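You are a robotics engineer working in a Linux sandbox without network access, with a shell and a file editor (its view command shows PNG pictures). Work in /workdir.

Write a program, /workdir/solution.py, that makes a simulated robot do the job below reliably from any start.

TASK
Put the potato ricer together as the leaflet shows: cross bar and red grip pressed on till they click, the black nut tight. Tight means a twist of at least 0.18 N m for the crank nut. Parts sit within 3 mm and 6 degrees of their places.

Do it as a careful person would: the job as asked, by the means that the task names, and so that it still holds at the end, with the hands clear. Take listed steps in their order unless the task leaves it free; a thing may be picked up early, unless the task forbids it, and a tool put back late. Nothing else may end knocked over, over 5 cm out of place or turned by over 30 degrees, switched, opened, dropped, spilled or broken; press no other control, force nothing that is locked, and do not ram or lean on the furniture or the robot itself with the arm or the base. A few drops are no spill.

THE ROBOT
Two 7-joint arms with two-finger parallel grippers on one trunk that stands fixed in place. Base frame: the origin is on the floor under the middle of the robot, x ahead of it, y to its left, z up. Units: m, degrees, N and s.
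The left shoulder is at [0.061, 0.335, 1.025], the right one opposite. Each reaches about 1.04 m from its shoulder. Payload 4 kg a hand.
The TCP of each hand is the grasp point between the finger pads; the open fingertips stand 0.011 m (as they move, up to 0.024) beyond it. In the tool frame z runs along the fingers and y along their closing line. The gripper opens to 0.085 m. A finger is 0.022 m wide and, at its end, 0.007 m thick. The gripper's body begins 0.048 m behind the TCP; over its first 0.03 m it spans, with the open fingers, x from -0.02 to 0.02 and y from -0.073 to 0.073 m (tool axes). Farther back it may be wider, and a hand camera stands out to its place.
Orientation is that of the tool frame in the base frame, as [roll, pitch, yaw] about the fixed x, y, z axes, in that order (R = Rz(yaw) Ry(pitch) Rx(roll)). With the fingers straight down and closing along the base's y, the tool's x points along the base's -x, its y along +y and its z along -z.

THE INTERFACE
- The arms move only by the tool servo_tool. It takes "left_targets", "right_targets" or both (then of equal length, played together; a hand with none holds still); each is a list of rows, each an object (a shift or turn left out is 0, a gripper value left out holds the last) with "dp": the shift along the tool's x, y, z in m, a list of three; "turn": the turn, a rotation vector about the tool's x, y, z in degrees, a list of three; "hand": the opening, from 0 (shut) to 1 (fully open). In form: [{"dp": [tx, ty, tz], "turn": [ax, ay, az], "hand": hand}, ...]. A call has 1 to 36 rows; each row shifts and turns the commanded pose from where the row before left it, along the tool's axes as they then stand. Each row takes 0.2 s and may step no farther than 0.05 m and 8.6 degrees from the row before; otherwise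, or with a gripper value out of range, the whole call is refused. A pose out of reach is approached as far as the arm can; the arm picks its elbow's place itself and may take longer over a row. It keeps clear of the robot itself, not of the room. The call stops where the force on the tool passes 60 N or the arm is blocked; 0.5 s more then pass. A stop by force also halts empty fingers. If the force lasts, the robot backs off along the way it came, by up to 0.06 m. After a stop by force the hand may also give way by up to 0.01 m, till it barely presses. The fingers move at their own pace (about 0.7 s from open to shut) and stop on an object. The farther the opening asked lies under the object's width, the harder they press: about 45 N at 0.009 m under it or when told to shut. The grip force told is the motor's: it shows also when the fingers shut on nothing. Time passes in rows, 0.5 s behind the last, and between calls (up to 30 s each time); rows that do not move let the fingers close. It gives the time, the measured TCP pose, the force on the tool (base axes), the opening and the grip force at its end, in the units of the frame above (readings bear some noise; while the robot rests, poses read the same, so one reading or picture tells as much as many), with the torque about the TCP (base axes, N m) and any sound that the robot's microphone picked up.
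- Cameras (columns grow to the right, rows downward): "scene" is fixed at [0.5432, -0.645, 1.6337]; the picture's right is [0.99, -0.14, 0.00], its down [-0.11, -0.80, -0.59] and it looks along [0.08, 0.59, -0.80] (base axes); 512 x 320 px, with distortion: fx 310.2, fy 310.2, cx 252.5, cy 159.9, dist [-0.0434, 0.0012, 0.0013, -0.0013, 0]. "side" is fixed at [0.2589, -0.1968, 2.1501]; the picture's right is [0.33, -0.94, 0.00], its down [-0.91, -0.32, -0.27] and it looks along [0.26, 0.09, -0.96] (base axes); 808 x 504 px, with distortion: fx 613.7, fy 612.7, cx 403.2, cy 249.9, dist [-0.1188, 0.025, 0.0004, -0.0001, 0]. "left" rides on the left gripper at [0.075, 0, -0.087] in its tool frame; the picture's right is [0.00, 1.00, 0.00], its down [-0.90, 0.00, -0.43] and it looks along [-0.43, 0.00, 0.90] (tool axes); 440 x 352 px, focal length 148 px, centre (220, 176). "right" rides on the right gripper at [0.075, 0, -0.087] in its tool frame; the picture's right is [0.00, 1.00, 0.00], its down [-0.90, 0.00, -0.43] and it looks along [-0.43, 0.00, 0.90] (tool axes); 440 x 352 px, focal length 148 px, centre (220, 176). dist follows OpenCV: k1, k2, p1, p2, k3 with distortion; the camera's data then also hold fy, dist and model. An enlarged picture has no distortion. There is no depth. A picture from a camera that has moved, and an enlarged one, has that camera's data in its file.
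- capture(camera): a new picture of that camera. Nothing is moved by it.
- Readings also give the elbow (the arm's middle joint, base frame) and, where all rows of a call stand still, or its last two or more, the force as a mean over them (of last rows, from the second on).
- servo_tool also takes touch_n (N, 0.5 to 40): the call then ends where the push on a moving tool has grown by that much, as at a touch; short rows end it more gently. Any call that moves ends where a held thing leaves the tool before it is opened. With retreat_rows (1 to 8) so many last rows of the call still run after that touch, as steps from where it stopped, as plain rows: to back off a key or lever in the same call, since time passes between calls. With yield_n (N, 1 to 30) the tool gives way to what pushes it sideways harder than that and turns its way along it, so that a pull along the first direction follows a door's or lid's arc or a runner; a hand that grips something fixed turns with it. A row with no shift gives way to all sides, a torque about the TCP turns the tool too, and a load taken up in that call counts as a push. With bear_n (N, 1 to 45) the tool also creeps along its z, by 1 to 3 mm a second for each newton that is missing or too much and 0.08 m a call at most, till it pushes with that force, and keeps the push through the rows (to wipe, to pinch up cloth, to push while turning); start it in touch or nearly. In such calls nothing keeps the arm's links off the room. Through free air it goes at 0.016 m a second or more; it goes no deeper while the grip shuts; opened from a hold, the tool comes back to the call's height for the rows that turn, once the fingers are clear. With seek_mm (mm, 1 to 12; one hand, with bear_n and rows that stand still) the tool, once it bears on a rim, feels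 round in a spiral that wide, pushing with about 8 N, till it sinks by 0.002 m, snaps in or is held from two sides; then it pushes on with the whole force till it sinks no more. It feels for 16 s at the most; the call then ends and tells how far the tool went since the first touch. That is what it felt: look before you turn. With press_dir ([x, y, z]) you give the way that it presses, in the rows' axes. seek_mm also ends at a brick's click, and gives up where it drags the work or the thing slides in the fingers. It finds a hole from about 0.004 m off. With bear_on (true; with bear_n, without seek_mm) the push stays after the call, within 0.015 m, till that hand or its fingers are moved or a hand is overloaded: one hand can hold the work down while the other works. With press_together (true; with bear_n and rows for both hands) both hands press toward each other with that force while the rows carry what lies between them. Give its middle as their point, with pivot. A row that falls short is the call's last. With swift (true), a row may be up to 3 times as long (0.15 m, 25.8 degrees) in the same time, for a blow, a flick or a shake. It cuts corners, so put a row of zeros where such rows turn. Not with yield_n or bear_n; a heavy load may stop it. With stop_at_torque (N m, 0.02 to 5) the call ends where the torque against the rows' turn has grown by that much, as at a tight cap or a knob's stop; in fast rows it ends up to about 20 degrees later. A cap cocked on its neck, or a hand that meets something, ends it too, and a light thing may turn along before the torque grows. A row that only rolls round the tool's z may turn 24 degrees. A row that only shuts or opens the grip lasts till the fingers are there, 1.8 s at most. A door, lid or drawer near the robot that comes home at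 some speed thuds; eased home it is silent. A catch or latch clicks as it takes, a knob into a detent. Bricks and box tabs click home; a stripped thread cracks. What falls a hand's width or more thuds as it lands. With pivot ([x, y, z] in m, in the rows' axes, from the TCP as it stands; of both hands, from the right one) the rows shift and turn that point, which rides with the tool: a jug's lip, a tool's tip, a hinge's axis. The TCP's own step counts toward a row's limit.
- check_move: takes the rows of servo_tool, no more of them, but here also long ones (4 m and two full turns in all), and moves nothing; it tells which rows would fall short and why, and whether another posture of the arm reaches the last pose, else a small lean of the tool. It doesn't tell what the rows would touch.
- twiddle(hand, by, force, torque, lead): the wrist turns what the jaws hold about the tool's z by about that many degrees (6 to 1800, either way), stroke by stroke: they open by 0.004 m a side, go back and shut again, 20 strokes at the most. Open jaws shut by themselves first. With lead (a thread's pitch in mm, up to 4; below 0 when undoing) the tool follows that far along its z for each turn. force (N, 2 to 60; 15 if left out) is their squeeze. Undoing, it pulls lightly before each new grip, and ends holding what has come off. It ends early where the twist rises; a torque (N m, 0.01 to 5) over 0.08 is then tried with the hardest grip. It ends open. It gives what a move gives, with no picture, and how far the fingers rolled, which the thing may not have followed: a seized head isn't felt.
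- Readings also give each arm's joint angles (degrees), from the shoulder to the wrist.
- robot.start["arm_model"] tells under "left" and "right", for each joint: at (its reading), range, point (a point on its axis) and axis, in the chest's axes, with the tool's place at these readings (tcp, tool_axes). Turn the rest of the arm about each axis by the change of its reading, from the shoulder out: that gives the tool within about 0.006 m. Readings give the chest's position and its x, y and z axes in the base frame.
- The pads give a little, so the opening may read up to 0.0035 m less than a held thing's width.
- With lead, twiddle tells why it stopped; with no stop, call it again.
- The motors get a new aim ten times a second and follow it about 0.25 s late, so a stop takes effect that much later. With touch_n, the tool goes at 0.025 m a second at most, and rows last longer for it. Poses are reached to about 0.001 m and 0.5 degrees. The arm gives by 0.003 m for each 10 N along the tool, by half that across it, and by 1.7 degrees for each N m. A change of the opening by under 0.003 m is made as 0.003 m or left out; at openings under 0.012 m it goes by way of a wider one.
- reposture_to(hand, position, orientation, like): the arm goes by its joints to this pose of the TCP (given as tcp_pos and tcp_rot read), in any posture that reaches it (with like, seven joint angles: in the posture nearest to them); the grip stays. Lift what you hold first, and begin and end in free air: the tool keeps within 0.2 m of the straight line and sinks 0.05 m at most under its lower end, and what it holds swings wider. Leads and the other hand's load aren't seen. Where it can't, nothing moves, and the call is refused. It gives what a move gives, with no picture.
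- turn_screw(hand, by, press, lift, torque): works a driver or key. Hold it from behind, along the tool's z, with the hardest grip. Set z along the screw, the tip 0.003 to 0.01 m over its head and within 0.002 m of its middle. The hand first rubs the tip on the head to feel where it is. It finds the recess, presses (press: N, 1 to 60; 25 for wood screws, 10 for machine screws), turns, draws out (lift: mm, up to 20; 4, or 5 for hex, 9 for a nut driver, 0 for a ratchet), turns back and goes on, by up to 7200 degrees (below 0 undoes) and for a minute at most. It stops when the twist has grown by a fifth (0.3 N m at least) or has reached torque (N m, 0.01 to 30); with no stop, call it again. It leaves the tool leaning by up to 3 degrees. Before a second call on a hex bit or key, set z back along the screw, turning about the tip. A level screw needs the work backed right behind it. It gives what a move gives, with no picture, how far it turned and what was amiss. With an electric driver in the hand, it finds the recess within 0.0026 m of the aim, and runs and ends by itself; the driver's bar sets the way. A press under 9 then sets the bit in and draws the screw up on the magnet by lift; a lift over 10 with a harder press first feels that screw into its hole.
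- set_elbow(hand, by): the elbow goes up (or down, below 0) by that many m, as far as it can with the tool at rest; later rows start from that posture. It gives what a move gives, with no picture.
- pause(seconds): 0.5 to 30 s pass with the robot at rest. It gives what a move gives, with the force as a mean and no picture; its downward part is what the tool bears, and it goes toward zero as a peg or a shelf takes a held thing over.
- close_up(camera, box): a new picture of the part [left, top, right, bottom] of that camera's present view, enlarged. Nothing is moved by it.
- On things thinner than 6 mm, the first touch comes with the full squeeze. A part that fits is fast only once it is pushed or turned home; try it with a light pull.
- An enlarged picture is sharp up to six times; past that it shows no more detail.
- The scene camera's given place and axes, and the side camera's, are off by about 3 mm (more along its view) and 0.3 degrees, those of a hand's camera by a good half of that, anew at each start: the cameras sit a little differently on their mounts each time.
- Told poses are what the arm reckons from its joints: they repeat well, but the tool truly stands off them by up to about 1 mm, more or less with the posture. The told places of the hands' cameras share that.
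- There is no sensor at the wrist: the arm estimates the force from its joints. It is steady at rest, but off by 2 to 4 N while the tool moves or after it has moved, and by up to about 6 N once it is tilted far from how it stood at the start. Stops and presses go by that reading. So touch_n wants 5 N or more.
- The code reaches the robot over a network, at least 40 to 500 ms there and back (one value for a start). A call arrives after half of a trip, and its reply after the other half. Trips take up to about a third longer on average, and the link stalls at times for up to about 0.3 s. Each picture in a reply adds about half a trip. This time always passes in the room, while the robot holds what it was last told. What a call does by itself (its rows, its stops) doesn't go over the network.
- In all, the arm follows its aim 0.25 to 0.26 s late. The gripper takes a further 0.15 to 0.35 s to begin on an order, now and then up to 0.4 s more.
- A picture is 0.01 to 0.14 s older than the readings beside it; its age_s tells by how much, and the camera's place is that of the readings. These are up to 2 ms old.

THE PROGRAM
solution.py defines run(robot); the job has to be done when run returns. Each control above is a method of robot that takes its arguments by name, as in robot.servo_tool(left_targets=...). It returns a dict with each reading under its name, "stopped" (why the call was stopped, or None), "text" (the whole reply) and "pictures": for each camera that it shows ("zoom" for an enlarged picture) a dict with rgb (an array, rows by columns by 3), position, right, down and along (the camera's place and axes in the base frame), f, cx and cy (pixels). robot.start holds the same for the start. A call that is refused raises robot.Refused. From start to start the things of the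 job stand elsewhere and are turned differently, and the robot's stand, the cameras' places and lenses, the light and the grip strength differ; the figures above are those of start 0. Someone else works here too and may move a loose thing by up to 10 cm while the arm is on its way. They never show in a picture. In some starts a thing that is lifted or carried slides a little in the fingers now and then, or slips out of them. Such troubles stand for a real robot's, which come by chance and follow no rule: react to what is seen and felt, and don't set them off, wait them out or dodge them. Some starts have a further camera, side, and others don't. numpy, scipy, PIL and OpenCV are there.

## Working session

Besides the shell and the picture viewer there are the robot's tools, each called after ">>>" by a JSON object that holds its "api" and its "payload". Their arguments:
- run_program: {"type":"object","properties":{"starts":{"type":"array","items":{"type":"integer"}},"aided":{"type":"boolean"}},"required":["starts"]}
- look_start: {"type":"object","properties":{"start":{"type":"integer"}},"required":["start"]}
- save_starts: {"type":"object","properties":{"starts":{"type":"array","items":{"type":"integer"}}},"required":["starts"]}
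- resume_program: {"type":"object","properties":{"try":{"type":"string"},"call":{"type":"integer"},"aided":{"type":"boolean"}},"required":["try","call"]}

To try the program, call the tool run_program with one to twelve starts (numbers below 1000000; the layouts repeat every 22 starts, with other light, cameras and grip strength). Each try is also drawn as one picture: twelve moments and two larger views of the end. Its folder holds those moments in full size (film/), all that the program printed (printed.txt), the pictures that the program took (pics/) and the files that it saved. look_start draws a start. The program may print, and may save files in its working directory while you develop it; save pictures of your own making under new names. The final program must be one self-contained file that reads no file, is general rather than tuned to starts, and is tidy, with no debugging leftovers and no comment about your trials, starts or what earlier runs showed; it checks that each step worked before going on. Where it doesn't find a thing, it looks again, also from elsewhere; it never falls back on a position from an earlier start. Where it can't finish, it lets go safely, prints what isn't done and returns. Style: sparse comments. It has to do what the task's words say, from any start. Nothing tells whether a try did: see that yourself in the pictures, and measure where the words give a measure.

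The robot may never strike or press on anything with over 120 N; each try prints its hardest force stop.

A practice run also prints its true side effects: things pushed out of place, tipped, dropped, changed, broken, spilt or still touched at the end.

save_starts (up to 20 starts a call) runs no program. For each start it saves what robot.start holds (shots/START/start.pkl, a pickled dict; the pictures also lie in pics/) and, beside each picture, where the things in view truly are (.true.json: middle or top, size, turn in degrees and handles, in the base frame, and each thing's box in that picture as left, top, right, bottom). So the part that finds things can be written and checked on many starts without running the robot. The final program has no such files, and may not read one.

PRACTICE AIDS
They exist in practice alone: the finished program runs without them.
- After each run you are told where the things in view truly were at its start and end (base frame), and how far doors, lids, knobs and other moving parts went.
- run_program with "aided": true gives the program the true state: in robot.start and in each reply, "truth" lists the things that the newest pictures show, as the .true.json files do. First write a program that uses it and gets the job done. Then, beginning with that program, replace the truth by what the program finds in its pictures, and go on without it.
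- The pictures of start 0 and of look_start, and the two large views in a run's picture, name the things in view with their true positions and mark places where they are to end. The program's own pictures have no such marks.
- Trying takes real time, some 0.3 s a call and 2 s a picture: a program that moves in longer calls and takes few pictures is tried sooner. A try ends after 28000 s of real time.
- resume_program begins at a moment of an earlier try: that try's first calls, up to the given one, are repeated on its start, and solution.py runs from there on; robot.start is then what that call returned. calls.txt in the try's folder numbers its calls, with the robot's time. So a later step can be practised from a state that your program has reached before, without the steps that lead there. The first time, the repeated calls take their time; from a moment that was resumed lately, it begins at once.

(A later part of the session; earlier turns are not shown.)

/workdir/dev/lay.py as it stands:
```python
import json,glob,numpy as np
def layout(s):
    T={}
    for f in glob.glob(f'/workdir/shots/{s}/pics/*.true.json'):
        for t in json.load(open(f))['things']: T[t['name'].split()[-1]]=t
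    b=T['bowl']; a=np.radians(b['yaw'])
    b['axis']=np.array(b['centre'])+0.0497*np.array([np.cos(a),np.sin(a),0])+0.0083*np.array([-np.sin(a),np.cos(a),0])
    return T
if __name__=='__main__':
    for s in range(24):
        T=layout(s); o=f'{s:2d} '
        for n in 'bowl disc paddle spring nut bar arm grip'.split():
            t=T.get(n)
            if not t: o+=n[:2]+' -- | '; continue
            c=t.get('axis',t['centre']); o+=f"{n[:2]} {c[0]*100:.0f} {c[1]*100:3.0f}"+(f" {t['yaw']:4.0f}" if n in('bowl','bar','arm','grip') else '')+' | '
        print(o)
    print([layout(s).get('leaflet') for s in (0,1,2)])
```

```bash
cd /workdir; cat dev/src/10_geom.py dev/src/50_plan.py
```

```text
"""Puts the potato ricer together with two arms, guided by the hand cameras and by touch."""
import functools
import itertools
from collections import namedtuple

import cv2
import numpy as np
from scipy.spatial import ConvexHull, cKDTree
from scipy.spatial.transform import Rotation

TABLE = 0.74
UP = np.array([0.0, 0.0, 1.0])


# ---------------------------------------------------------------- geometry

def unit(angle):
    return np.array([np.cos(np.radians(angle)), np.sin(np.radians(angle)), 0.0])


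def wrap(angle, period=360):
    return (angle + period / 2) % period - period / 2


def bearing(v):
    return np.degrees(np.arctan2(v[1], v[0]))


def norm(v):
    return np.linalg.norm(v, axis=-1)


def at(p, z):
    return np.array([p[0], p[1], z])


def spin(axis, angle):
    return Rotation.from_rotvec(np.asarray(axis, float) * angle, degrees=True).as_matrix()


def pose(p=(0, 0, 0), R=np.eye(3)):
    T = np.eye(4)
    T[:3, :3], T[:3, 3] = R, p
    return T


def upright(p, yaw=0.0):
    return pose(p, spin(UP, yaw))


def inverse(T):
    return pose(-T[:3, :3].T @ T[:3, 3], T[:3, :3].T)


def apply(T, P):
    return np.asarray(P, float) @ T[:3, :3].T + T[:3, 3]


def shifted(T, d):
    return pose(T[:3, 3] + d, T[:3, :3])


def turned(T, centre, axis, angle):
    R = spin(axis, angle)
    return pose(centre + R @ (T[:3, 3] - centre), R @ T[:3, :3])


def yaw_of(T):
    return bearing(T[:3, 0])


def lean_of(T):
    return np.degrees(np.arccos(np.clip(T[2, 2], -1, 1)))


def lies(T):
    return bool(lean_of(T) > 20)


def apart(A, B):
    """The distance and the angle between two poses."""
    return norm(A[:3, 3] - B[:3, 3]), np.degrees(Rotation.from_matrix(A[:3, :3] @ B[:3, :3].T).magnitude())


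def tool_axes(heading, tilt=0.0, roll=0.0):
    """Fingers down with the camera toward heading; a positive tilt swings the fingers that way."""
    return Rotation.from_euler('ZYX', [heading, -tilt, 180 + roll], degrees=True).as_matrix()


def tool_angles(R, near):
    heading, pitch, roll = Rotation.from_matrix(R).as_euler('ZYX', degrees=True)
    return np.array([near + wrap(heading - near), -pitch, wrap(roll - 180)])


# ---------------------------------------------------------------- planning

# width: across the grasp; floor: height of the fingertips on the part; waist: where it is taken if it lies;
# seat: height of its base when on; entry: where that first meets the assembly; period: of its yaw, 0 if round.
Part = namedtuple('Part', 'width floor waist seat entry period')
PARTS = {
    'disc': Part(0.014, 0.0050, None, 0.770, 0.780, 0),
    'paddle': Part(0.010, 0.0460, 0.072, 0.773, 0.793, 180),
    'spring': Part(0.017, 0.0210, 0.025, 0.801, 0.882, 0),
    'bar': Part(0.022, 0.0040, None, 0.834, 0.871, 180),
    'crank': Part(0.022, 0.0022, None, 0.859, 0.882, 360),
    'nut': Part(0.029, 0.0030, 0.010, 0.877, 0.882, 0),
    'grip': Part(0.028, 0.0160, 0.025, 0.865, 0.887, 0),
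}
TIGHT_NUT = 0.871
CRANK_RADIUS = 0.072
TILTS = (0, 10, 20, 30, 40, -10, -20, -30, -40)
HEADINGS = np.arange(-180, 180, 15)
ROOM = 0.012
SPREAD = 0.016

Grasp = namedtuple('Grasp', 'tool width exact')
Move = namedtuple('Move', 'cost hand grasp goal approach slide')


def pinch(point, floor, heading, tilt, width, roll=0, corner=0.006):
    """The tool pose whose pads reach down to floor along the plumb line through point."""
    R, tip = tool_axes(heading, tilt, roll), finger_reach(width)
    contact = R @ [-corner * np.clip(tilt / (25 if corner < 0.008 else 5), -1, 1), 0, tip - 0.011 + corner]
    depth = np.abs(R[2]) @ [0.011, (width + SPREAD) / 2 + 0.006, tip]
    return pose(at(point - contact, floor + depth), R)


def holds(name, T, awkward):
    """Where a part can be taken: (point, floor, heading, width, extra cost); None marks a grasp fit for assembly."""
    part, base, yaw = PARTS[name], T[:3, 3], yaw_of(T)
    if lies(T):
        along, corners, found = bearing(T[:3, 2]), apply(T, MODELS[name].corners), []
        for shift, twist in itertools.product(*[(0, -0.006, 0.006), (0, -8, 8)] if awkward else [(0,), (0,)]):
            point = apply(T, (0, 0, part.waist + shift))
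            floor = max(point[2] - (0.005 if name == 'nut' else 0.012), TABLE + 0.002)
            found += [(point, floor, along + twist + a, part.width, abs(twist) / 8 + abs(shift) * 100) for a in (0, 180)]
        for a in range(15, 166, 5 if awkward else 15) if name == 'grip' else ():
            across = corners @ unit(along + a + 90)
            point = (corners[across.argmin()] + corners[across.argmax()]) / 2
            found += [(point, TABLE + 0.002, along + a + b, np.ptp(across), 2) for b in (0, 180)]
        return found
    floor, headings = base[2] + part.floor, range(0, 360, 5) if awkward else HEADINGS
    found = [(base, floor, heading, part.width, None) for heading in ((yaw, yaw + 180) if name in ('bar', 'crank') else headings)]
    if name == 'crank':
        found += [(apply(T, (CRANK_RADIUS, 0, 0)), base[2] + 0.009, heading, 0.008, 1.5) for heading in headings]
    if name == 'bar':
        found += [(apply(T, (x, 0, 0)), floor, yaw + a, part.width, abs(x) / 0.04)
                  for x in (-0.075, -0.05, -0.025, 0.025, 0.05, 0.075) for a in (0, 180)]
        found += [(base, base[2] + 0.016, heading, part.width, 1.5) for heading in headings]
    return found


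def grasps(name, T, awkward=False):
    """Grasps with a cost for each. The awkward ones lean sideways too; they only serve to fetch a part."""
    tilts = range(-45, 71, 5) if awkward else TILTS + (45, 52, 60) * lies(T)
    rolls = (0, -8, 8, -15, 15) if awkward else (0,)
    return [(Grasp(pinch(point, floor, heading, tilt, width, roll), width, extra is None and not roll),
             (tilt / 30) ** 2 + 0.3 * (tilt < 0) + (extra or 0) + 0.3 * abs(roll))
            for point, floor, heading, width, extra in holds(name, T, awkward) for tilt in tilts for roll in rolls]


def crowding(room):
    return np.inf if room < 0.003 else 4 * (1 - min(room / ROOM, 1)) ** 2


def cheapest(*moves):
    return min(filter(None, moves), key=lambda move: move.cost, default=None)


class Obstacles:
    def __init__(self, things, keep=None):
        self.points = np.vstack([apply(T, model.skin) for model, T in things] + [[(0, 0, 0)]])
        if keep:
            self.points = self.points[keep(self.points)]
        self.known = {}

    def tree(self):
        return cKDTree(self.points)

    def room(self, tool, gap):
        """The least distance between the gripper and anything; the pads may come nearer to the table."""
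        key = np.round(np.r_[tool[:3].ravel(), gap] * 1000).astype(int).tobytes()
            boxes = hand_boxes(gap)
            lowest = tool[2, 3] + np.minimum(*(boxes * tool[2, :3]).transpose(1, 0, 2)).sum(1) - TABLE
            local = (self.points - tool[:3, 3]) @ tool[:3, :3]
            local = local[(np.abs(local[:, 0] - 0.022) < 0.105) & (np.abs(local[:, 1]) < 0.1) & (local[:, 2] < 0.05)]
            outside = np.maximum(np.maximum(boxes[:, None, 0] - local, local - boxes[:, None, 1]), 0)
            self.known[key] = min(np.sqrt((outside ** 2).sum(-1).min(initial=0.025 ** 2)), lowest[:4].min() + 0.010, lowest[4:].min())

    def part_room(self, name, T):
        skin = MODELS[name].skin
        return min(self.tree.query(apply(T, skin[::1 + len(skin) // 700]), distance_upper_bound=0.03)[0].min(), 0.03)

    def room_along(self, tool, gap, shift):
        steps = np.linspace(0, 1, 2 + int(norm(shift) / 0.02))
        return min(self.room(shifted(tool, s * shift), gap) for s in steps)


def way_out(name, T, obstacles):
    """The level shifts after which a part can be lifted straight up, shortest first."""
    def clear_above(shift):
        return all(obstacles.part_room(name, shifted(T, shift + UP * z)) > min(0.008, z / 3) for z in np.arange(0.004, 0.12, 0.008))

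    if clear_above(np.zeros(3)):
        return [np.zeros(3)]
    found, now = [], min(obstacles.part_room(name, T) - 0.001, 0.004)
    for angle in yaw_of(T) + np.arange(0, 360, 30):
        for length in np.arange(0.01, 0.22, 0.01):
            if obstacles.part_room(name, shifted(T, length * unit(angle) + 0.002 * UP)) < now:
                break
            if clear_above((length - 0.01) * unit(angle)):
                found.append(length * unit(angle))
                break
    return sorted(found, key=norm) or [np.zeros(3)]


class Planner:
    """Chooses hand, grasp and goal for one part, with the other things as they stand."""

    def __init__(self, hands, name, things, seats, barred):
        self.hands, self.name, self.seats, self.barred = hands, name, seats, barred
        self.around = Obstacles(things)
        axis = seats[0][0][:2, 3]
        self.at_seat = Obstacles(things, lambda p: norm(p[:, :2] - axis) > 0.0135)

    def taking(self, hand, T, grasp, slides):
        """The cost of getting at a grasp and away with the part, the way in and the way out."""
        tool, gap, best = grasp.tool, grasp.width + SPREAD, (np.inf, None, None)
        if self.around.room(tool, gap) < 0.003:
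            return best
        height = apply(T, MODELS[self.name].corners)[:, 2].max() + finger_reach(gap) + 0.02 - tool[2, 3]
        for slide in slides[:4]:
            out = min(self.around.room_along(tool, grasp.width, slide), self.around.room_along(shifted(tool, slide), grasp.width, 0.1 * UP))
            out = crowding(out) + 10 * norm(slide) + hand.strain(shifted(tool, slide + 0.03 * UP))
            for approach in (UP * height, tool[:3, 2] * height / tool[2, 2]):
                cost = out + crowding(self.around.room_along(tool, gap, approach)) + hand.strain(shifted(tool, approach))
                if cost < best[0] - 0.5:
                    best = (cost, approach, slide)
        return best

    def best(self, T, goals, seating=False, awkward=False):
        """The cheapest move of the part from T to one of the goals, which are (pose, cost)."""
        options = [g for g in grasps(self.name, T, awkward) if g[0].exact or not seating]
        if not options or not goals:
            return None
        tools = np.array([g.tool for g, _ in options])
        ends = np.array([G for G, _ in goals])[None] @ (inverse(T) @ tools)[:, None]
        lift = PARTS[self.name].entry + 0.012 - goals[0][0][2, 3] if seating else 0.03
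        raised = ends.copy()
        raised[..., 2, 3] += lift
        costs = np.array([c for _, c in options])[:, None] + np.array([c for _, c in goals])
        costs = np.where((ends[..., 2, 2] < (-0.3 if awkward else -0.45)) & (np.abs(ends[..., 2, 1] - tools[:, None, 2, 1]) < 0.1), costs + 3 * (1 + ends[..., 2, 2]) ** 2, np.inf)
        costs = np.array([costs + 2 * h.strain(tools)[:, None] + (2 if seating else 1) * h.strain(raised) for h in self.hands])
        there, slides = self.at_seat if seating else self.around, way_out(self.name, T, self.around)
        best = Move(np.inf, *[None] * 5)
        for h, g in zip(*np.unravel_index(np.argsort(costs.min(2), axis=None), costs.shape[:2])):
            hand, grasp = self.hands[h], options[g][0]
            if not costs[h, g].min() < best.cost:
                break
            if any(hand is other and np.abs(grasp.tool - tool).max() < 0.1 for other, tool in self.barred):
                continue
            extra, approach, slide = self.taking(hand, T, grasp, slides)
            for k in np.argsort(costs[h, g]):
                cost = costs[h, g, k] + max(extra - 2 * hand.strain(grasp.tool), 0)
                if not cost < best.cost:
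                    break
                cost += crowding(there.room_along(ends[g, k], grasp.width + 0.012, lift * UP))
                if cost < best.cost:
                    best = Move(cost, hand, grasp, goals[k][0], approach, slide)
        return best if best.hand else None

    def spots(self, table_room, near):
        """A few free places on the table that are handy for either arm or for both."""
        need = MODELS[self.name].radius + 0.025
        places = np.array([(x, y, TABLE + 0.01) for x in np.arange(0.50, 0.78, 0.02) for y in np.arange(-0.56, 0.57, 0.02)])
        flat = cKDTree(self.around.points[self.around.points[:, 2] < 0.95, :2])
        room = np.minimum(flat.query(places[:, :2])[0], table_room(places) - 0.01) - need
        found = []
        for wish in (near, (0.62, 0.33), (0.62, -0.33), (0.55, 0.1), (0.55, -0.1)):
            costs = norm(places[:, :2] - wish[:2]) + 2 * np.maximum(0.03 - room, 0) + 9 * (room < -0.01)
            if costs.min() < 9 and all(norm(places[costs.argmin()] - p) > 0.05 for p in found):
                found.append(places[costs.argmin()])
        return [at(p, 0) for p in found]

    def plan(self, T, table_room):
        """The next move: onto the assembly if that is easy, else to a handier pose on the table."""
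        direct = None if lies(T) else self.best(T, self.seats, seating=True)
        if direct and direct.cost < 7:
            return direct, True
        spots, standing, stages = self.spots(table_room, T[:3, 3]), resting(self.name, STANDING), []
        for spot in spots:
            onward = None
            for yaw in HEADINGS:
                G = upright(spot, yaw) @ standing
                if onward is None or PARTS[self.name].period and yaw % 30 == 0:
                    onward = self.best(G, self.seats, seating=True) or False
                if onward and (yaw % 30 == 0 or not PARTS[self.name].period):
                    stages.append((G, 5 + onward.cost + norm((spot - T[:3, 3])[:2])))
        staged = self.best(T, stages)
        if lies(T) and (staged is None or staged.cost > 14):
            lying, turns = resting(self.name, spin(UP, -yaw_of(T)) @ T[:3, :3]), []
            for spot, yaw in itertools.product(spots, range(0, 360, 45)):
                G = upright(spot, yaw) @ lying
                onward = self.best(G, stages)
                if onward:
                    turns.append((G, 5 + onward.cost + norm((spot - T[:3, 3])[:2])))
            staged, stages = cheapest(staged, self.best(T, turns)), turns
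        if staged is None or staged.cost > 20:
            staged = cheapest(staged, self.best(T, stages, awkward=True))
        if direct and (staged is None or direct.cost < staged.cost):
            return direct, True
        if staged is None:
            raise Trouble(f'no hand can get at the {NAMES[self.name]}')
        return staged, False
```

```bash
cd /workdir; cat dev/src/20_models.py dev/src/35_survey.py
```

```text
# ---------------------------------------------------------------- shapes, given in mm

def ring(radius, z, x=0.0, y=0.0, count=None):
    a = np.linspace(0, 2 * np.pi, count or (72 if radius > 30 else 32), endpoint=False)
    return np.c_[x + radius * np.cos(a), y + radius * np.sin(a), np.full(len(a), float(z))]


def lathe(*profile, x=0.0, y=0.0):
    count = 72 if max(r for r, _ in profile) > 30 else 32
    return np.vstack([ring(r, z, x, y, count) for r, z in profile])


def block(xs, ys, zs):
    return np.array(list(itertools.product(xs, ys, zs)), float)


def rod(a, b, radius):
    a, b = np.array(a, float), np.array(b, float)
    across = np.linalg.svd((b - a)[None])[2][1:]
    section = ring(radius, 0, count=16)[:, :2] @ across
    return np.vstack([a + section, b + section])


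def loop(points):
    return np.vstack([points, points[:1]])


def spaced(a, b, counts):
    """Points spread along the segments a-b, and the segment that each lies on."""
    index = np.repeat(np.arange(len(a)), counts)
    share = (np.arange(len(index)) - np.repeat(np.cumsum(counts) - counts, counts) + 0.5) / counts[index]
    return a[index] + (b - a)[index] * share[:, None], index


class Solid:
    def __init__(self, points):
        points = np.asarray(points, float) / 1000
        hull = ConvexHull(points)
        self.corners = points[hull.vertices]
        self.planes = np.unique(hull.equations.round(6), axis=0)
        self.triangles = points[hull.simplices]
        normals, edges = hull.equations[:, :3], []
        for i, k in itertools.product(range(len(normals)), range(3)):
            j = hull.neighbors[i, k]
            if i < j and normals[i] @ normals[j] < 0.9999:
                edges.append([*np.delete(self.triangles[i], k, axis=0), normals[i], normals[j]])
        self.edges = np.array(edges)

    def hides(self, points, eye):
        depth = points @ self.planes[:, :3].T + self.planes[:, 3] + 2e-4
        rate = (eye - points) @ self.planes[:, :3].T
        reach = -depth / np.where(np.abs(rate) < 1e-12, 1e-12, rate)
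        enter = np.where(rate < 0, reach, 0).max(1, initial=0)
        return enter < np.where(rate >= 0, reach, 1).min(1, initial=1)

    def skin(self, step):
        found = [self.corners]
        for a, b, c in self.triangles:
            n = int(max(norm(b - a), norm(c - a), norm(c - b)) / step) + 1
            u, v = np.array([(i, j) for i in range(n + 1) for j in range(n + 1 - i)]).T / n
            found.append(a + u[:, None] * (b - a) + v[:, None] * (c - a))
        return np.vstack(found)


class Model:
    """Convex solids whose edges show, plain ones whose edges don't, and further lines."""

    def __init__(self, solids=(), plain=(), lines=(), hollow=None):
        drawn = [Solid(s) for s in solids]
        self.solids = drawn + [Solid(s) for s in plain]
        edges = [s.edges for s in drawn]
        for line in lines:
            line = np.asarray(line, float) / 1000
            edges.append(np.stack([line[:-1], line[1:], 0 * line[1:], 0 * line[1:]], 1))
        self.edges = np.concatenate(edges) if edges else np.zeros((0, 4, 3))
        self.corners = np.vstack([s.corners for s in self.solids] + [self.edges[:, 0], self.edges[:, 1]])
        self.middle = (self.corners.min(0) + self.corners.max(0)) / 2
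        self.radius = norm(self.corners - self.middle).max()
        self.hollow, self._skin = hollow, None

    @property
    def skin(self):
        if self._skin is None:
            step = 0.003 if self.radius < 0.11 else 0.005 if self.radius < 0.2 else 0.012
            points = np.vstack([s.skin(step) for s in self.solids])
            if self.hollow:
                points = points[~self.hollow(points)]
            self._skin = points[np.unique(np.round(points / step), axis=0, return_index=True)[1]]
        return self._skin

    def hides(self, T, points, eye):
        back = inverse(T)
        points, eye = apply(back, points), apply(back, eye)
        hidden = np.zeros(len(points), bool)
        for solid in self.solids:
            hidden |= solid.hides(points, eye)
        return hidden

    def outline(self, T, eye, spacing):
        """Points and tangents, in the model's frame, of the edges that face the eye."""
        eye = apply(inverse(T), eye)
        a, b, n1, n2 = self.edges.transpose(1, 0, 2)
        sight = eye - (a + b) / 2
        f1, f2 = (n1 * sight).sum(1) > 0, (n2 * sight).sum(1) > 0
        keep = (f1 != f2) | (f1 & ((n1 * n2).sum(1) < 0.8)) | (norm(n1) == 0)
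        a, b, sight = a[keep], b[keep], sight[keep]
        ends = np.cumsum(norm(np.cross(b - a, sight)) / norm(sight) ** 2 / spacing).astype(int)
        points, index = spaced(a, b, np.diff(ends, prepend=0))
        seen = ~self.hides(np.eye(4), points, eye)
        return points[seen], ((b - a) / norm(b - a)[:, None])[index][seen]


def blades():
    pieces, lines = [], []
    for start in (0, 180):
        def rim(radius, share, lift=0.0):
            return at(radius * unit(start + 120 * share), 3.5 + 16 * share + lift)
        shares = np.linspace(0, 1, 13)
        for k in (0, 4, 8):
            pieces.append([rim(r, s, dz) for r in (11, 53) for s in shares[k:k + 5] for dz in (-2.5, -1)])
        lines.append([rim(12, 0)] + [rim(53, s) for s in shares] + [rim(12, 1)])
    return pieces, lines


def lobes(z):
    return [at((14.5 + 0.6 * (-1) ** (k // 3 % 2) * (1 if k % 3 == 1 else 0.5)) * unit(5 * k), z) for k in range(73)]


def legs():
    pieces = []
    for angle in (30, 150, 270):
        d = unit(angle)
        pieces += [lathe((9, 0), (9, 6), x=100 * d[0], y=100 * d[1]), rod(at(100 * d, 5), at(96 * d, 32), 3.5),
                   rod(at(96 * d, 32), at(68 * d, 50), 3.5)]
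    return pieces


SHAFT_TOP = [lathe((5, 27), (5, 86)), block((-4, 4), (-4, 4), (86, 96)), lathe((3, 96), (3, 108.4), (2.4, 109))]
HANDLE = [rod((-104, 0, 80), (-195, 0, 80), 11), rod((-84, 0, 80), (-104, 0, 80), 4)]
RIM = [loop(ring(92.3, 104)), loop(ring(88, 104))]
RIM_MODEL = Model(plain=[lathe((1, 0), (1, 1))], lines=RIM)
PIN = lathe((4, 6), (4, 27), (3, 28), x=72)
PIN_MODEL = Model([PIN], lines=[[(55, -8, 6), *[(72, 0, 6) + 8 * unit(a) for a in range(-90, 91, 15)], (55, 8, 6)]])
SHAFT_MODEL = Model([lathe((5, 76), (5, 86))] + SHAFT_TOP[1:])
MODELS = {
    'bowl': Model(HANDLE + legs(), [lathe((54, 27), (63, 28), (92.3, 104))], RIM,
                  hollow=lambda p: (p[:, 2] > 0.1035) & (norm(p[:, :2]) < 0.087)),
    'disc': Model([lathe((59, 0), (59, 3)), lathe((7, 3), (7, 21), (5, 23))]),
    'paddle': Model([lathe((12, 0), (12, 27))] + SHAFT_TOP, *blades()),
    'spring': Model([lathe((8.5, 1), (8.5, 40))], lines=[loop(ring(6.1, 40))]),
    'bar': Model([block((-98, 98), (-11, 11), (11, 14)), lathe((11, 14), (11, 24))],
                 [block((s * 92, s * 98), (-11, 11), (0, 11)) for s in (-1, 1)], [loop(ring(5.75, 24))]),
    'crank': Model([lathe((11, 0), (11, 12)), np.vstack([block((8,), (-8, 8), (0, 6)), lathe((8, 0), (8, 6), x=72)]),
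                    PIN], lines=[loop(ring(6.15, 12, count=8)[1::2])]),
    'nut': Model(plain=[lathe((14, 0), (14, 15), (13.1, 18))], lines=[lobes(0), lobes(15), loop(ring(13.15, 18))]),
    'grip': Model([lathe((8.5, 0), (13.2, 12), (14, 26), (11.9, 35), (5.7, 38.6))], lines=[loop(ring(12, 35))]),
}


def finger_reach(gap):
    """How far the fingertips stand beyond the TCP."""
    return np.interp(gap, [0.021, 0.030, 0.042, 0.059, 0.085], [0.024, 0.0236, 0.0224, 0.019, 0.011])


def hand_boxes(gap):
    """The gripper as boxes (low and high corner) in the tool frame; the first two are the pads."""
    g, tip = gap * 500, finger_reach(gap) * 1000
    sided = [(11, g, g + 7, tip - 38, tip), (7.5, g + 6, g + 13, tip - 46, tip - 8),
             (20, 0.8 * g + 3, g + 28, tip - 62, tip - 42), (20, 0, 0.5 * g + 48, tip - 80, tip - 62),
             (20, 0, 0.3 * g + 63, -112, tip - 80)]
    boxes = [((-x, min(s * a, s * b), z0), (x, max(s * a, s * b), z1)) for x, a, b, z0, z1 in sided for s in (1, -1)]
    boxes += [((-32, -32, -100), (32, 32, -54)), ((-44, -44, -380), (44, 44, -92)), ((38, -15, -120), (102, 15, -82)),
              ((-58, -25, -128), (-34, 25, -84)), ((38, -47, -185), (84, 47, -138))]
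    return np.array(boxes) / 1000


@functools.lru_cache(None)
def hand_model(gap_mm, count=None):
    return Model(plain=[block(*(1000 * box.T + [-0.5, 0.5])) for box in hand_boxes(gap_mm / 1000)[:count]])


def pad_model(gap):
    g, corner = gap * 500 - 0.4, np.radians([0, 22.5, 45, 67.5, 90])
    half = [(10.8, -26.5)] + [(6 + 4.8 * np.cos(a), 6.2 + 4.8 * np.sin(a)) for a in corner]
    profile = half + [(-x, z) for x, z in half]
    return Model([[(x, s * y, z) for x, z in profile for y in (g, g + 6.7)] for s in (-1, 1)],
                 lines=[[(x, s * (g + 1.7), z) for x, z in half[:4]] for s in (-1, 1)])


def resting(name, R):
    """The pose of a part that lies in the attitude R with its middle over the origin."""
    model = MODELS[name]
    return pose(at(-R @ model.middle, TABLE - (model.corners @ R[2]).min()), R)


def tipped(angle):
    return spin((0, 1, 0), -angle)


STANDING = np.eye(3)
# For each way that a part can lie: its attitude, and the yaws that look different.
RESTS = {
    'disc': [(STANDING, [0])],
    'paddle': [(STANDING, range(0, 180, 15)), (tipped(114) @ spin(UP, 38), range(0, 360, 12))],
    'bar': [(STANDING, range(0, 180, 6))],
    'crank': [(STANDING, range(0, 360, 10))],
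    'grip': [(tipped(83), range(0, 360, 20)), (STANDING, [0])],
    'nut': [(STANDING, [0]), (tipped(89), range(0, 180, 20))],
    'spring': [(STANDING, [0]), (tipped(89), range(0, 180, 15))],
}
NAMES = {'bowl': 'bowl', 'disc': 'sieve disc', 'paddle': 'paddle', 'spring': 'spring', 'bar': 'cross bar',
         'crank': 'crank arm', 'nut': 'nut', 'grip': 'red grip'}
COLOURS = {'grip': 'red', 'nut': 'black'}


# ---------------------------------------------------------------- finding things on the table

def silhouette(view, model, T, grow=0):
    mask = np.zeros(view.size[::-1], np.uint8)
    for solid in model.solids:
        corners = apply(T, solid.corners)
        if ((corners - view.eye) @ view.axes[2]).max() > 0:
            pixels = np.clip(view.project(corners), -4000, 4000).astype(np.float32)
            cv2.fillConvexPoly(mask, np.round(cv2.convexHull(pixels) * 16).astype(np.int32), 1, shift=4)
    return cv2.dilate(mask, np.ones((2 * grow + 1,) * 2)) if grow else mask


def colour_maps(view):
    """Soft masks of what differs in colour from the table top, and a mask of the top itself."""
    r, g, b = cv2.split(np.log(cv2.GaussianBlur(view.rgb.astype(np.float32), (0, 0), 0.6) + 8))
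    yellow, redness = (r + g) / 2 - b, r - g
    likely = (yellow > 0.3) & (redness < 0.4 * yellow)
    if likely.mean() < 0.02:
        likely[:] = True
    yellow, redness, light = yellow / np.median(yellow[likely]), redness - np.median(redness[likely]), g - np.median(g[likely])
    red = np.clip((redness - 0.35) / 0.2, 0, 1)
    grey = np.clip((0.8 - yellow) / 0.25, 0, 1) * (1 - red)
    dark = np.clip((-0.55 - light) / 0.25, 0, 1)
    return {'red': red, 'black': np.maximum(grey, np.clip((-0.9 - light) / 0.2, 0, 1) * (1 - red)) * dark,
            'metal': grey * (1 - 0.6 * dark), 'any': np.maximum(red, grey), 'top': (yellow > 0.8) & (np.abs(redness) < 0.12)}


class Survey:
    """What a set of wide views shows. Each thing found is struck out of the views."""

    def __init__(self, views):
        self.views, self.maps, self.open, self.spots = views, [colour_maps(v) for v in views], [], []
        top = []
        for view, maps in zip(views, self.maps):
            v, u = np.mgrid[:view.size[1], :view.size[0]]
            self.spots.append(view.on_plane(np.dstack([u, v]), TABLE)[..., :2])
            count, labels, stats, _ = cv2.connectedComponentsWithStats(cv2.erode(maps['top'].astype(np.uint8), np.ones((3, 3))))
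            if count > 1:
                top.append(self.spots[-1][labels == 1 + stats[1:, cv2.CC_STAT_AREA].argmax()][::3])
        corners = cv2.convexHull(np.vstack(top).astype(np.float32))
        self.table = ConvexHull(cv2.approxPolyDP(corners, 0.003, True)[:, 0]).equations
        for view, spots in zip(views, self.spots):
            free = self.inside(spots) > 0.001
            for model, T in view.blockers:
                free &= silhouette(view, model, T, 2) == 0
            self.open.append(free.astype(np.float32))

    def inside(self, points):
        """How far points lie within the outline of the table."""
        return -(points[..., :2] @ self.table[:, :2].T + self.table[:, 2]).max(-1)

    def strike(self, model, T, grow=3):
        for view, free in zip(self.views, self.open):
            free[silhouette(view, model, T, grow) > 0] = 0

    def bowl(self):
        circle = np.vstack([ring(r, 104, count=24) for r in (88, 92.3)]) / 1000
        tangents = np.cross(UP, circle) / 0.09
        places = np.array([(x, y, TABLE) for x in np.arange(0.45, 1.05, 0.006) for y in np.arange(-0.5, 0.5, 0.006)])
        rates = sum(v.respond(places[:, None] + circle, np.broadcast_to(tangents, (len(places), 48, 3)), 4).mean(1) for v in self.views)
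        fits = []
        for _ in range(3):
            place = places[rates.argmax()]
            rates[norm(places - place) < 0.03] = 0
            fits.append(Fit(self.views, RIM_MODEL, pose(place), level(0.01)))
        best = max(fits, key=lambda f: f.score)
        grasp = np.linspace((-0.110, 0, 0.08), (-0.19, 0, 0.08), 12)
        yaws = np.arange(0, 360, 2.0)
        points = np.array([apply(upright(best.T[:3, 3], yaw), grasp) for yaw in yaws])
        red = sum(cv2.remap(cv2.GaussianBlur(m['red'], (0, 0), 4), *v.project(points).astype(np.float32).transpose(2, 0, 1), cv2.INTER_LINEAR).mean(1)
                  for v, m in zip(self.views, self.maps))
        if best.score < 0.25 or red.max() < 0.3:
            return None
        return Fit(self.views, MODELS['bowl'], upright(best.T[:3, 3], yaws[red.argmax()]), level(0.003), [(UP, 3)], pivot=best.T[:3, 3]).T

    def leaflet(self):
        """The leaning board as a wedge behind the longest straight edge of any large patch."""
        border = []
        for maps, free, spots in zip(self.maps, self.open, self.spots):
            patch = cv2.morphologyEx(((maps['any'] > 0.5) * free).astype(np.uint8), cv2.MORPH_OPEN, np.ones((5, 5)))
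            count, labels, stats, _ = cv2.connectedComponentsWithStats(patch)
            beside = cv2.dilate(maps['top'].astype(np.uint8), np.ones((5, 5))) > 0
            for k in range(1, count):
                blob = spots[labels == k]
                if cv2.contourArea(cv2.convexHull(blob.astype(np.float32))) > 0.016 and np.ptp(blob, axis=0).max() > 0.16:
                    border.append(spots[(labels == k) & beside & (self.inside(spots) > 0.02)])
        border = np.vstack(border) if border else np.zeros((0, 2))
        if len(border) < 50:
            return None
        best = (0,)
        for yaw in np.arange(-60, 60.0):
            depth = border @ unit(yaw)[:2]
            counts, steps = np.histogram(depth, np.arange(depth.min() - 0.004, depth.max() + 0.008, 0.004))
            counts = counts[1:] + counts[:-1]
            best = max(best, (counts.max(), yaw, steps[counts.argmax() + 1]))
        _, yaw, front = best
        along = border[np.abs(border @ unit(yaw)[:2] - front) < 0.005] @ unit(yaw + 90)[:2]
        ends = 1000 * np.percentile(along, [0.5, 99.5]) + [-5, 5]
        wedge = Model(plain=[[(x, y, z) for x, z in ((-3, 0), (178, 272), (250, 0)) for y in ends]])
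        return wedge, upright(at(front * unit(yaw), TABLE), yaw)

    def match(self, name, T):
        """Share of the part's outline that is filled and free around, and the most that a view shows of it."""
        gain = area = most = 0.0
        for view, maps, free in zip(self.views, self.maps, self.open):
            body = silhouette(view, MODELS[name], T)
            if not body.any():
                continue
            rim = cv2.dilate(body, np.ones((7, 7))) - cv2.dilate(body, np.ones((3, 3)))
            shown = (body * free).sum()
            gain += (body * free * maps[COLOURS.get(name, 'metal')]).sum() - (rim * free * maps['any']).sum()
            area += shown
            most = max(most, shown / body.sum() * view.shows(apply(T, MODELS[name].corners)).mean())
        return gain / max(area, 1), most

    def part(self, name, doubted=()):
        model, found = MODELS[name], []
        for view, maps, free in zip(self.views, self.maps, self.open):
            own, other = maps[COLOURS.get(name, 'metal')] * free, maps['any'] * free
            count, labels, stats, centres = cv2.connectedComponentsWithStats(cv2.dilate((own > 0.5).astype(np.uint8), np.ones((3, 3))))
            for k in range(1, count):
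                for R, yaws in RESTS[name]:
                    rest = resting(name, R)
                    spot = view.on_plane(centres[k], apply(rest, model.middle)[2])
                    poses = [upright(at(spot, 0), yaw) @ rest for yaw in yaws]
                    if 0.3 < stats[k, cv2.CC_STAT_AREA] / max(silhouette(view, model, poses[0]).sum(), 1) < 60:
                        found.append(max((self._slide(view, model, T, own, other, free, stats[k]) for T in poses), key=lambda f: f[0]))
        rated = []
        for _, T, view in sorted(found, key=lambda f: -f[0])[:6]:
            trust = 0.7 ** sum(norm(apply(T, model.middle) - p) < 0.015 for p in doubted)
            for option in (T, Fit([view], model, T, level(0.003), [(UP, 6)]).T):
                quality, shown = self.match(name, option)
                quality *= min(1, shown / 0.5)
                if quality > 0.3:
                    rated.append((quality * trust, option))
        return max(rated, key=lambda r: r[0], default=(0, None))[1]

    @staticmethod
    def _slide(view, model, T, own, other, free, box):
        """Slides the outline of a part in the pose T over a patch."""
        middle = apply(T, model.middle)
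        half = int(np.abs(view.project(apply(T, model.corners)) - view.project(middle)).max()) + 5
        centre = np.round(view.project(middle))
        body = cv2.getRectSubPix(np.pad(silhouette(view, model, T), 1), (2 * half + 1,) * 2, tuple(centre + 1), patchType=cv2.CV_32F)
        rim = cv2.dilate(body, np.ones((7, 7))) - cv2.dilate(body, np.ones((3, 3)))
        pad = half + half // 2
        window = np.s_[box[1]:box[1] + box[3] + 2 * pad, box[0]:box[0] + box[2] + 2 * pad]
        filled, around = (np.pad(m, pad)[window] for m in (own - 0.35 * free, other))
        gain = cv2.matchTemplate(filled, body, cv2.TM_CCORR) - cv2.matchTemplate(around, rim, cv2.TM_CCORR)
        _, best, _, place = cv2.minMaxLoc(gain)
        pixel = view.project(middle) + np.array(place) + box[:2] - pad + half - centre
        return best / max(body.sum(), 1), shifted(T, view.on_plane(pixel, middle[2]) - middle), view
```

```bash
cd /workdir; cat dev/debug.py dev/kin.py dev/lib.py
```

```text
# ======== debug wrapper (not in the final program)
import time as _time, pickle as _pickle, sys as _sys, traceback as _tb
np.set_printoptions(precision=4, suppress=True, linewidth=200)
_D = dict(t=0, truth={}, n=0, calls=0, fits=[], depth=0)
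_LOG = open('log.txt', 'w', buffering=1)
def _log(*a): _LOG.write(' '.join(str(x) for x in (f"[{_D['t']:.0f}|{_D['calls']}]", *a)).replace('np.float64', '') + '\n')
_print = print
def print(*a): _print(f"[{_D['t']:.0f}]", *a); _log('!!', *a)
def _tp(n):
    t = _D['truth'].get({'crank': 'arm'}.get(n, n))
    if not t: return None
    c = np.array(t['centre']); y = t['yaw']
    if n == 'bowl': c = c + 0.0497 * unit(y) + 0.009 * unit(y + 90)
    return c, y, t['tilt'], t['foot_top_z']
def _err(n, T):
    t = _tp(n)
    if not t: return ''
    m = T[:3, 3] if n == 'bowl' else apply(T, MODELS[n].middle)
    return f"err {((m - t[0]) * 1000).round(1)[:2 if n == 'bowl' else 3]} yaw {wrap(yaw_of(T) - t[1]):.1f} tilt {lean_of(T):.1f}/{t[2]} z {t[3]}"
_read = Rig.read
def _r(self, reply):
    _read(self, reply); _D['t'] = reply.get('time_s', _D['t']); _D['calls'] += 1
    for t in reply.get('truth') or []: _D['truth'][t['name'].split()[-1]] = t
    for h in self.hands:
        if h.name + '_ft_torque' in reply: h.torque = reply[h.name + '_ft_torque']
    extra = [l for l in reply['text'].splitlines() if l.startswith(('heard', 'the left tool went', 'the right tool went'))]
    if reply['stopped'] and 'as much as was asked' not in reply['stopped']: extra.append(reply['stopped'][:110])
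    if extra: _log('   *', ' | '.join(extra))
Rig.read = _r
_finit = Fit.__init__
def _f(self, views, model, T, *a, **k):
    _finit(self, views, model, T, *a, **k); _D['fits'].append(self)
Fit.__init__ = _f
def _shot(tag, fit):
    ims = []
    for v in fit.views:
        im = np.ascontiguousarray(v.rgb[..., ::-1]).copy()
        P = apply(fit.T, fit.model.outline(fit.T, v.eye, 5 / v.f)[0]); P = P[v.shows(P, fit.others)]
        for u in v.project(P): cv2.circle(im, (int(round(u[0])), int(round(u[1]))), 0, (0, 255, 0), -1)
        cv2.putText(im, f"{_D['t']:.0f} {tag} {fit.score:.2f}", (3, 340), 0, 0.5, (0, 0, 255), 1); ims.append(im)
    _D['n'] += 1
    cv2.imwrite(f"dbg_{_D['n']:03d}_{tag}.jpg", np.hstack(ims[:2]))
    _pickle.dump(dict(views=[dict(rgb=v.rgb, position=v.eye, right=v.axes[0], down=v.axes[1], along=v.axes[2], f=v.f, cx=v.centre[0] + .5, cy=v.centre[1] + .5) for v in fit.views[:2]],
                      T=fit.T, start=fit.start, score=fit.score, truth=dict(_D['truth']), hands=[(h.tool, h.gap, h.held) for h in _D['job'].hands], places=dict(_D['job'].places), fitted=list(_D['job'].fitted)), open(f"dbg_{_D['n']:03d}_{tag}.pkl", 'wb'))
def _wrap(cls, name, after=None, before=None):
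    if not hasattr(cls, name): return
    f = getattr(cls, name)
    def g(self, *a, **k):
        n0 = len(_D['fits'])
        if before: before(self, *a, **k)
        try: r = f(self, *a, **k)
        except Trouble:
            if len(_D['fits']) > n0 and name in ('inspect', 'sight', 'over_nut', 'track_bowl', 'verify'): _shot('FAIL' + name, _D['fits'][-1]); _log('fail', name, round(_D['fits'][-1].score, 2))
            raise
        if after: after(self, r, _D['fits'][n0:], *a, **k)
        return r
    setattr(cls, name, g)
def _ang(T): return tool_angles(T[:3, :3], 0).round()
def _a_insp(s, r, F, hand, name, *a):
    f = next((f for f in F if f.T is r), F[-1]); _shot('insp_' + name, f); _log('  inspect', name, [round(f.score, 2) for f in F], f'seen {f.seen:.2f}', _err(name, r))
def _a_bowl(s, r, F, hand):
    _log(f'  bowl moved {r[0] * 1000:.1f} score {F[0].score:.2f}', _err('bowl', s.places['bowl']))
    if F[0].score < .35: _shot('bowl', F[0])
def _a_sight(s, r, F, hand, name, *a):
    u = s.target(name)[1]; _shot('sight_' + name, F[-1]); _log('  sight', u, f'{F[-1].score:.2f} seen {F[-1].seen:.2f} d', ((F[-1].T - F[-1].start)[:2, 3] * 1000).round(1), _err(u, s.places[u]))
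def _a_held(s, r, F, hand, G):
    n = hand.held[0]; _shot('held_' + n, F[-1]); D = r[0] @ inverse(hand.held[1]); m = apply(hand.held[1], MODELS[n].middle)
    _log('  held', n, f'{F[-1].score:.2f} gain {r[1]:.2f} gap {hand.gap} d', ((apply(D, m) - m) * 1000).round(1), f'rot {np.degrees(np.arcsin(D[0, 2])):.1f} | nominal', _err(n, hand.tool @ hand.held[1]))
def _a_plan(s, r, F, T, *a):
    m = r[0]; _log('plan', s.name, m.hand.name, f'cost {m.cost:.1f}', 'FINAL' if r[1] else 'stage', m.grasp.tool[:3, 3].round(3), _ang(m.grasp.tool), '->', m.goal[:3, 3].round(3), _ang(m.goal @ inverse(T) @ m.grasp.tool), 'slide', m.slide[:2].round(2))
def _a_feel(s, r, F, shift, force=7):
    if s.held or r: _log(f'   feel {r} f', s.force.round(1), f'h {((s.tool @ s.held[1])[2, 3] - PARTS[s.held[0]].seat) * 1000:.1f}' if s.held else s.tool[:3, 3])
def _a_bear(s, r, F, force, *a, **k):
    _log(f'   bear {force} {k} f', s.force.round(1), f'h {((s.tool @ s.held[1])[2, 3] - PARTS[s.held[0]].seat) * 1000:.1f}' if s.held else s.tool[:3, 3])
def _a_move(s, r, F, *poses, gap=None, within=0.002):
    if within < 0.0008: _log('   aligned', ((s.tool - poses[-1])[:3, 3] * 1000).round(2), f'{s.miss(poses[-1])[1]:.2f}deg')
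def _a_interp(s, r, F, views):
    if _D['t'] > 20: _log('truth', {n: (t['centre'], t['yaw'], t['tilt']) for n, t in _D['truth'].items() if n not in s.fitted and n not in ('leaflet', 'bowl')})
    _log('survey', len(views), {n: (s.places[n][:2, 3].round(3).tolist(), round(yaw_of(s.places[n])), round(lean_of(s.places[n]))) for n in r if n not in s.fitted})
def _a_swing(s, r, F, hand, heading, tilt, **k):
    if k.get('swift'): _D['free'] = s.rig.other(hand).force
    if k.get('rest'):
        o = s.rig.other(hand); d = o.force - _D['free']; tw = d @ unit(bearing(o.tool[:3, 3] - s.places['nut'][:3, 3]) - 80) * .072; _D['twist'] = max(_D.get('twist', 0), tw)
        _log(f'   swing {hand.aim[3]:.0f} t{tilt} twist {tw:.2f}', d.round(1), 'tq', round(hand.torque[2], 2), 'STOP' if r else '')
def _a_crank(s, r, F, view):
    k = next(i for i, f in enumerate(F) if f.T is r); _shot('crank', F[k - 1]); _log('  crank', f'{F[k - 1].score:.2f} {F[k].score:.2f} ends', sorted([round(f.score, 2) for f in F[::2]])[::-1][:4], _err('crank', r))
_wrap(Job, 'crank_from', _a_crank)
def _a_nut(s, r, F, hand):
    F = [f for f in F if f.model is MODELS['nut']]
    _shot('nut', F[-1]); _log('  nut', hand.name, f'{F[-1].score:.2f}', _err('nut', s.places['nut']), 'crank', round(yaw_of(s.places['crank']), 1), _err('crank', s.places['crank']))
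_wrap(Job, 'inspect', _a_insp); _wrap(Job, 'track_bowl', _a_bowl); _wrap(Job, 'sight', _a_sight); _wrap(Job, 'held_pose', _a_held)
_wrap(Planner, 'plan', _a_plan); _wrap(Hand, 'feel', _a_feel); _wrap(Hand, 'bear', _a_bear); _wrap(Hand, 'move', _a_move)
_wrap(Job, 'interpret', _a_interp); _wrap(Job, 'swing', _a_swing); _wrap(Job, 'over_nut', _a_nut)
_wrap(Job, 'turning_pair', lambda s, r, F: _log('pair', r[0].name, round(r[1])))
_wrap(Hand, 'calibrate', lambda s, r, F: _log('calib', s.name, round(F[0].score, 2), (s.mount * 1000).round(1)))
_wrap(Hand, 'can', lambda s, r, F, *a: r or _log('   cannot', s.name, a[0][-1][:3, 3], _ang(a[0][-1])))
def run(robot):
    job = _D['job'] = Job(robot)
    if STOP_AFTER: job.steps = lambda f=job.steps: f()[:STOP_AFTER]
    try: job.run()
    except Exception: _tb.print_exc(file=_sys.stdout); _tb.print_exc(file=_LOG)
    print('clicks', job.rig.clicks, 'twist', round(_D.get('twist', 0), 2), 'cpu', round(_time.process_time()))
"""kinematics-only run of the whole job: python kin.py [-v] [-m seed] layouts..."""
import lib; from lib import *
import copy,builtins
args=sys.argv[1:]; V='-v' in args; args=[a for a in args if a!='-v']
seed=None; LIE=[]
if '-m' in args: i=args.index('-m'); seed=int(args[i+1]); del args[i:i+2]
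if '-l' in args: i=args.index('-l'); LIE=args[i+1].split(','); del args[i:i+2]
W={}
class FR:
    class Refused(Exception): pass
    def __init__(s,st): s.start=st
class FFit:
    def __init__(s,views,model,T,*a,**k): s.T,s.score,s.seen=T,.6,1
lib.Fit=FFit
def servo(rig,a):
    job=W['job']
    for h in rig.hands:
        for r in a.get(h.name+'_targets',[]):
            W['t']+=.2*max(1,norm(np.array(r.get('dp',[0,0,0])))/.005 if 'touch_n' in a else 1)
            T=h.tool@pose(r.get('dp',(0,0,0)),Rotation.from_rotvec(r.get('turn',(0,0,0)),degrees=True).as_matrix())
            assert norm(np.array(r.get('dp',[0,0,0])))<=(.15 if a.get('swift') else .05) and norm(np.array(r.get('turn',[0,0,0])))<=(25.8 if a.get('swift') else 8.6),r
            if 'touch_n' in a:
                stop=W.get('floor')
                if h.held and W['floor'] is not None and (T@h.held[1])[2,3]<W['floor']-1e-4 and T[2,3]<h.tool[2,3]-1e-4:
                    h.tool=shifted(T,(T-h.tool)[:3,3]/(T-h.tool)[2,3]*(W['floor']-(T@h.held[1])[2,3])); return 'touch'
            h.tool=T; L=norm(T[:3,3]-WRIST*T[:3,2]-h.shoulder); W['L']=max(W['L'],L)
            if 'hand' in r: h.gap=r['hand']*.085 or W.get('width',0); W['t']+=1
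            if W['free']:
                W['room']=min(W['room'],(job.room(h,W['free'][h.name],T),W['step']))
    W['t']+=.8
    if 'bear_n' in a and a['bear_n']>20: rig.clicks+=1
Rig.servo=servo
Hand.can=lambda s,p:all(norm(T[:3,3]-WRIST*T[:3,2]-s.shoulder)<.733 for T in p)
Hand.calibrate=lambda s:True
Hand.picture=lambda s,b:None
def interpret(s,views):
    for n,T in W['P'].items():
        if n not in s.places: s.places[n]=T
    s.leaflet,s.table_room=W['leaf'],lambda p:np.minimum(p[:,0]-.46,.62-np.abs(p[:,1])); return list(s.places)
Job.interpret=interpret
Job.inspect=lambda s,h,n,f:s.places[n]
Job.crank_from=lambda s,v:s.places['crank']
Job.held_pose=lambda s,h,G:(G,0)
def wrapm(cls,name,pre,post=None):
    f=getattr(cls,name)
    def g(s,*a,**k):
        pre(s,*a,**k)
        try: r=f(s,*a,**k)
        finally:
            if post: post(s)
        return r
    setattr(cls,name,g)
def _take(s,n,m):
    W['width']=m.grasp.width; W['floor']=None; a=tool_angles(m.grasp.tool[:3,:3],0)
    W['o']+=f" {m.hand.name[0]}{a[1]:.0f}{'R' if abs(a[2])>3 else ''}:{m.cost:.0f}"+('s' if norm(m.slide) else '')
    if V: print(n,m.grasp.tool[:3,3],a.round(),m.goal[:3,3],tool_angles((m.goal@inverse(s.places[n])@m.grasp.tool)[:3,:3],0).round())
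wrapm(Job,'take',_take,lambda s:W.update(width=0))
wrapm(Job,'insert',lambda s,h,g:W.update(floor=g[2,3]))
wrapm(Job,'set_down',lambda s,h,g:W.update(floor=g[2,3]))
wrapm(Job,'grasp_nut',lambda s,h:W.update(width=.029),lambda s:W.update(width=0))
wrapm(Job,'travel',lambda s,h,*a,**k:W.update(free={h.name:s.obstacles(h)}),lambda s:W.update(free=None))
def _att(s,name,action): W['step']=name or getattr(action,'__name__','press'); W['o']+=f" |{W['step'][:2]}" if name else ''
wrapm(Job,'attempt',_att)
def _stroke(s,hand,stop,tilt,low,high,t):
    if not s.__dict__.get('said'): W['o']+=f" [{hand.name[0]}{tilt} {high-low:.0f}]"; s.said=1
    s.swing(hand,high,tilt,23); s.swing(hand,low,tilt,16); return .4
Job.stroke=_stroke
lib.print=lambda *a:W.update(o=W['o']+('' if 'together' in a[0] else ' !!'+a[0][-45:]))
def setup(s):
    L=tname(layout(s%22)); P={n:tpose(n,t) for n,t in L.items()}
    P['grip']=upright(at(L['grip']['centre'],0),L['grip']['yaw'])@resting('grip',tipped(83))
    leaf=(Model(plain=[[(x, y, z) for x, z in ((-3, 0), (178, 272), (250, 0)) for y in (-200,200)]]),upright((max(.89,*[apply(T,MODELS[n].corners)[:,0].max()+.03 for n,T in P.items() if abs(T[1,3])<.22]),0,TABLE),0))
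    rng=np.random.default_rng([seed or 0,s])
    for n in PARTS:
        if seed is None and n not in LIE: continue
        O=Obstacles([(MODELS[m],T) for m,T in P.items() if m!=n]+[leaf])
        for _ in range(40):
            c=apply(P[n],MODELS[n].middle); d=unit(rng.uniform(0,360))*rng.uniform(0,.1 if seed else .03)
            T=shifted(turned(P[n],c,UP,rng.uniform(-20,20)),d)
            if n in LIE: T=upright(at(c+d,0),rng.uniform(0,360))@resting(n,RESTS[n][1][0])
            if O.part_room(n,T)>.015 and apply(T,MODELS[n].corners)[:,0].min()>.47 and norm((c+d-P['bowl'][:3,3])[:2])>.1 and min(norm((c+d)[:2]-[.06,y]) for y in(.335,-.335))<.84: P[n]=T; break
    return P,leaf
if __name__=='__main__':
  for s in [int(a) for a in args] or range(22):
    P,leaf=setup(s); t0=time.time()
    job=Job(FR(pickle.load(open(f'/workdir/shots/{s%22}/start.pkl','rb'))))
    W.update(job=job,P=P,leaf=leaf,o=f'{s:2d}',t=0,L=0,room=(1,''),free=None,floor=None,width=0)
    job.run()
    builtins.print(W['o'][:330],f"|| room {W['room'][0]*1000:.0f} {W['room'][1]} L{W['L']:.3f} t{W['t']:.0f} cpu{time.time()-t0:.0f}",flush=True)
import glob,sys,pickle,json,time
for f in sorted(glob.glob('/workdir/dev/src/*.py')): exec(compile(open(f).read(),f,'exec'))
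np.set_printoptions(precision=4, suppress=True, linewidth=170)
sys.path.insert(0,'/workdir/dev')
from tools import load,row,col,show
from lay import layout
def draw(v,model,T,im=None,c=(0,255,0),s=1,others=()):
    if im is None: im=cv2.resize(v.rgb[...,::-1],None,fx=s,fy=s,interpolation=cv2.INTER_CUBIC)
    P,_=model.outline(T,v.eye,4/v.f/s); P=apply(T,P); P=P[v.shows(P,others)]
    for u in (v.project(P)+.5)*s-.5: cv2.circle(im,(int(round(u[0])),int(round(u[1]))),0 if s<2 else 1,c,-1)
    return im
def label(im,t,y=12): cv2.putText(im,t,(3,y),0,0.42,(0,0,255),1); return im
def grid(ims,n): return col([row(ims[i:i+n]) for i in range(0,len(ims),n)])
def tname(t):
    if isinstance(t,list): t={x['name'].split()[-1]:x for x in t}
    t=dict(t)
    if 'arm' in t: t['crank']=t.pop('arm')
    return t
def tpose(n,t):
    c=np.array(t['centre']); y=t['yaw']; z=t['foot_top_z'][0]
    if n=='bowl': return upright(at(c+0.0497*unit(y)+0.0083*unit(y+90),TABLE),y)
    if n=='crank': return upright(at(c-0.0345*unit(y),z),y)
    if n=='grip' and t['tilt']>45:
        R=spin(UP,y)@spin([0,1,0],-t['tilt']); return pose(c-R[:,2]*0.0195,R)
    return upright(at(c,z),y)
```

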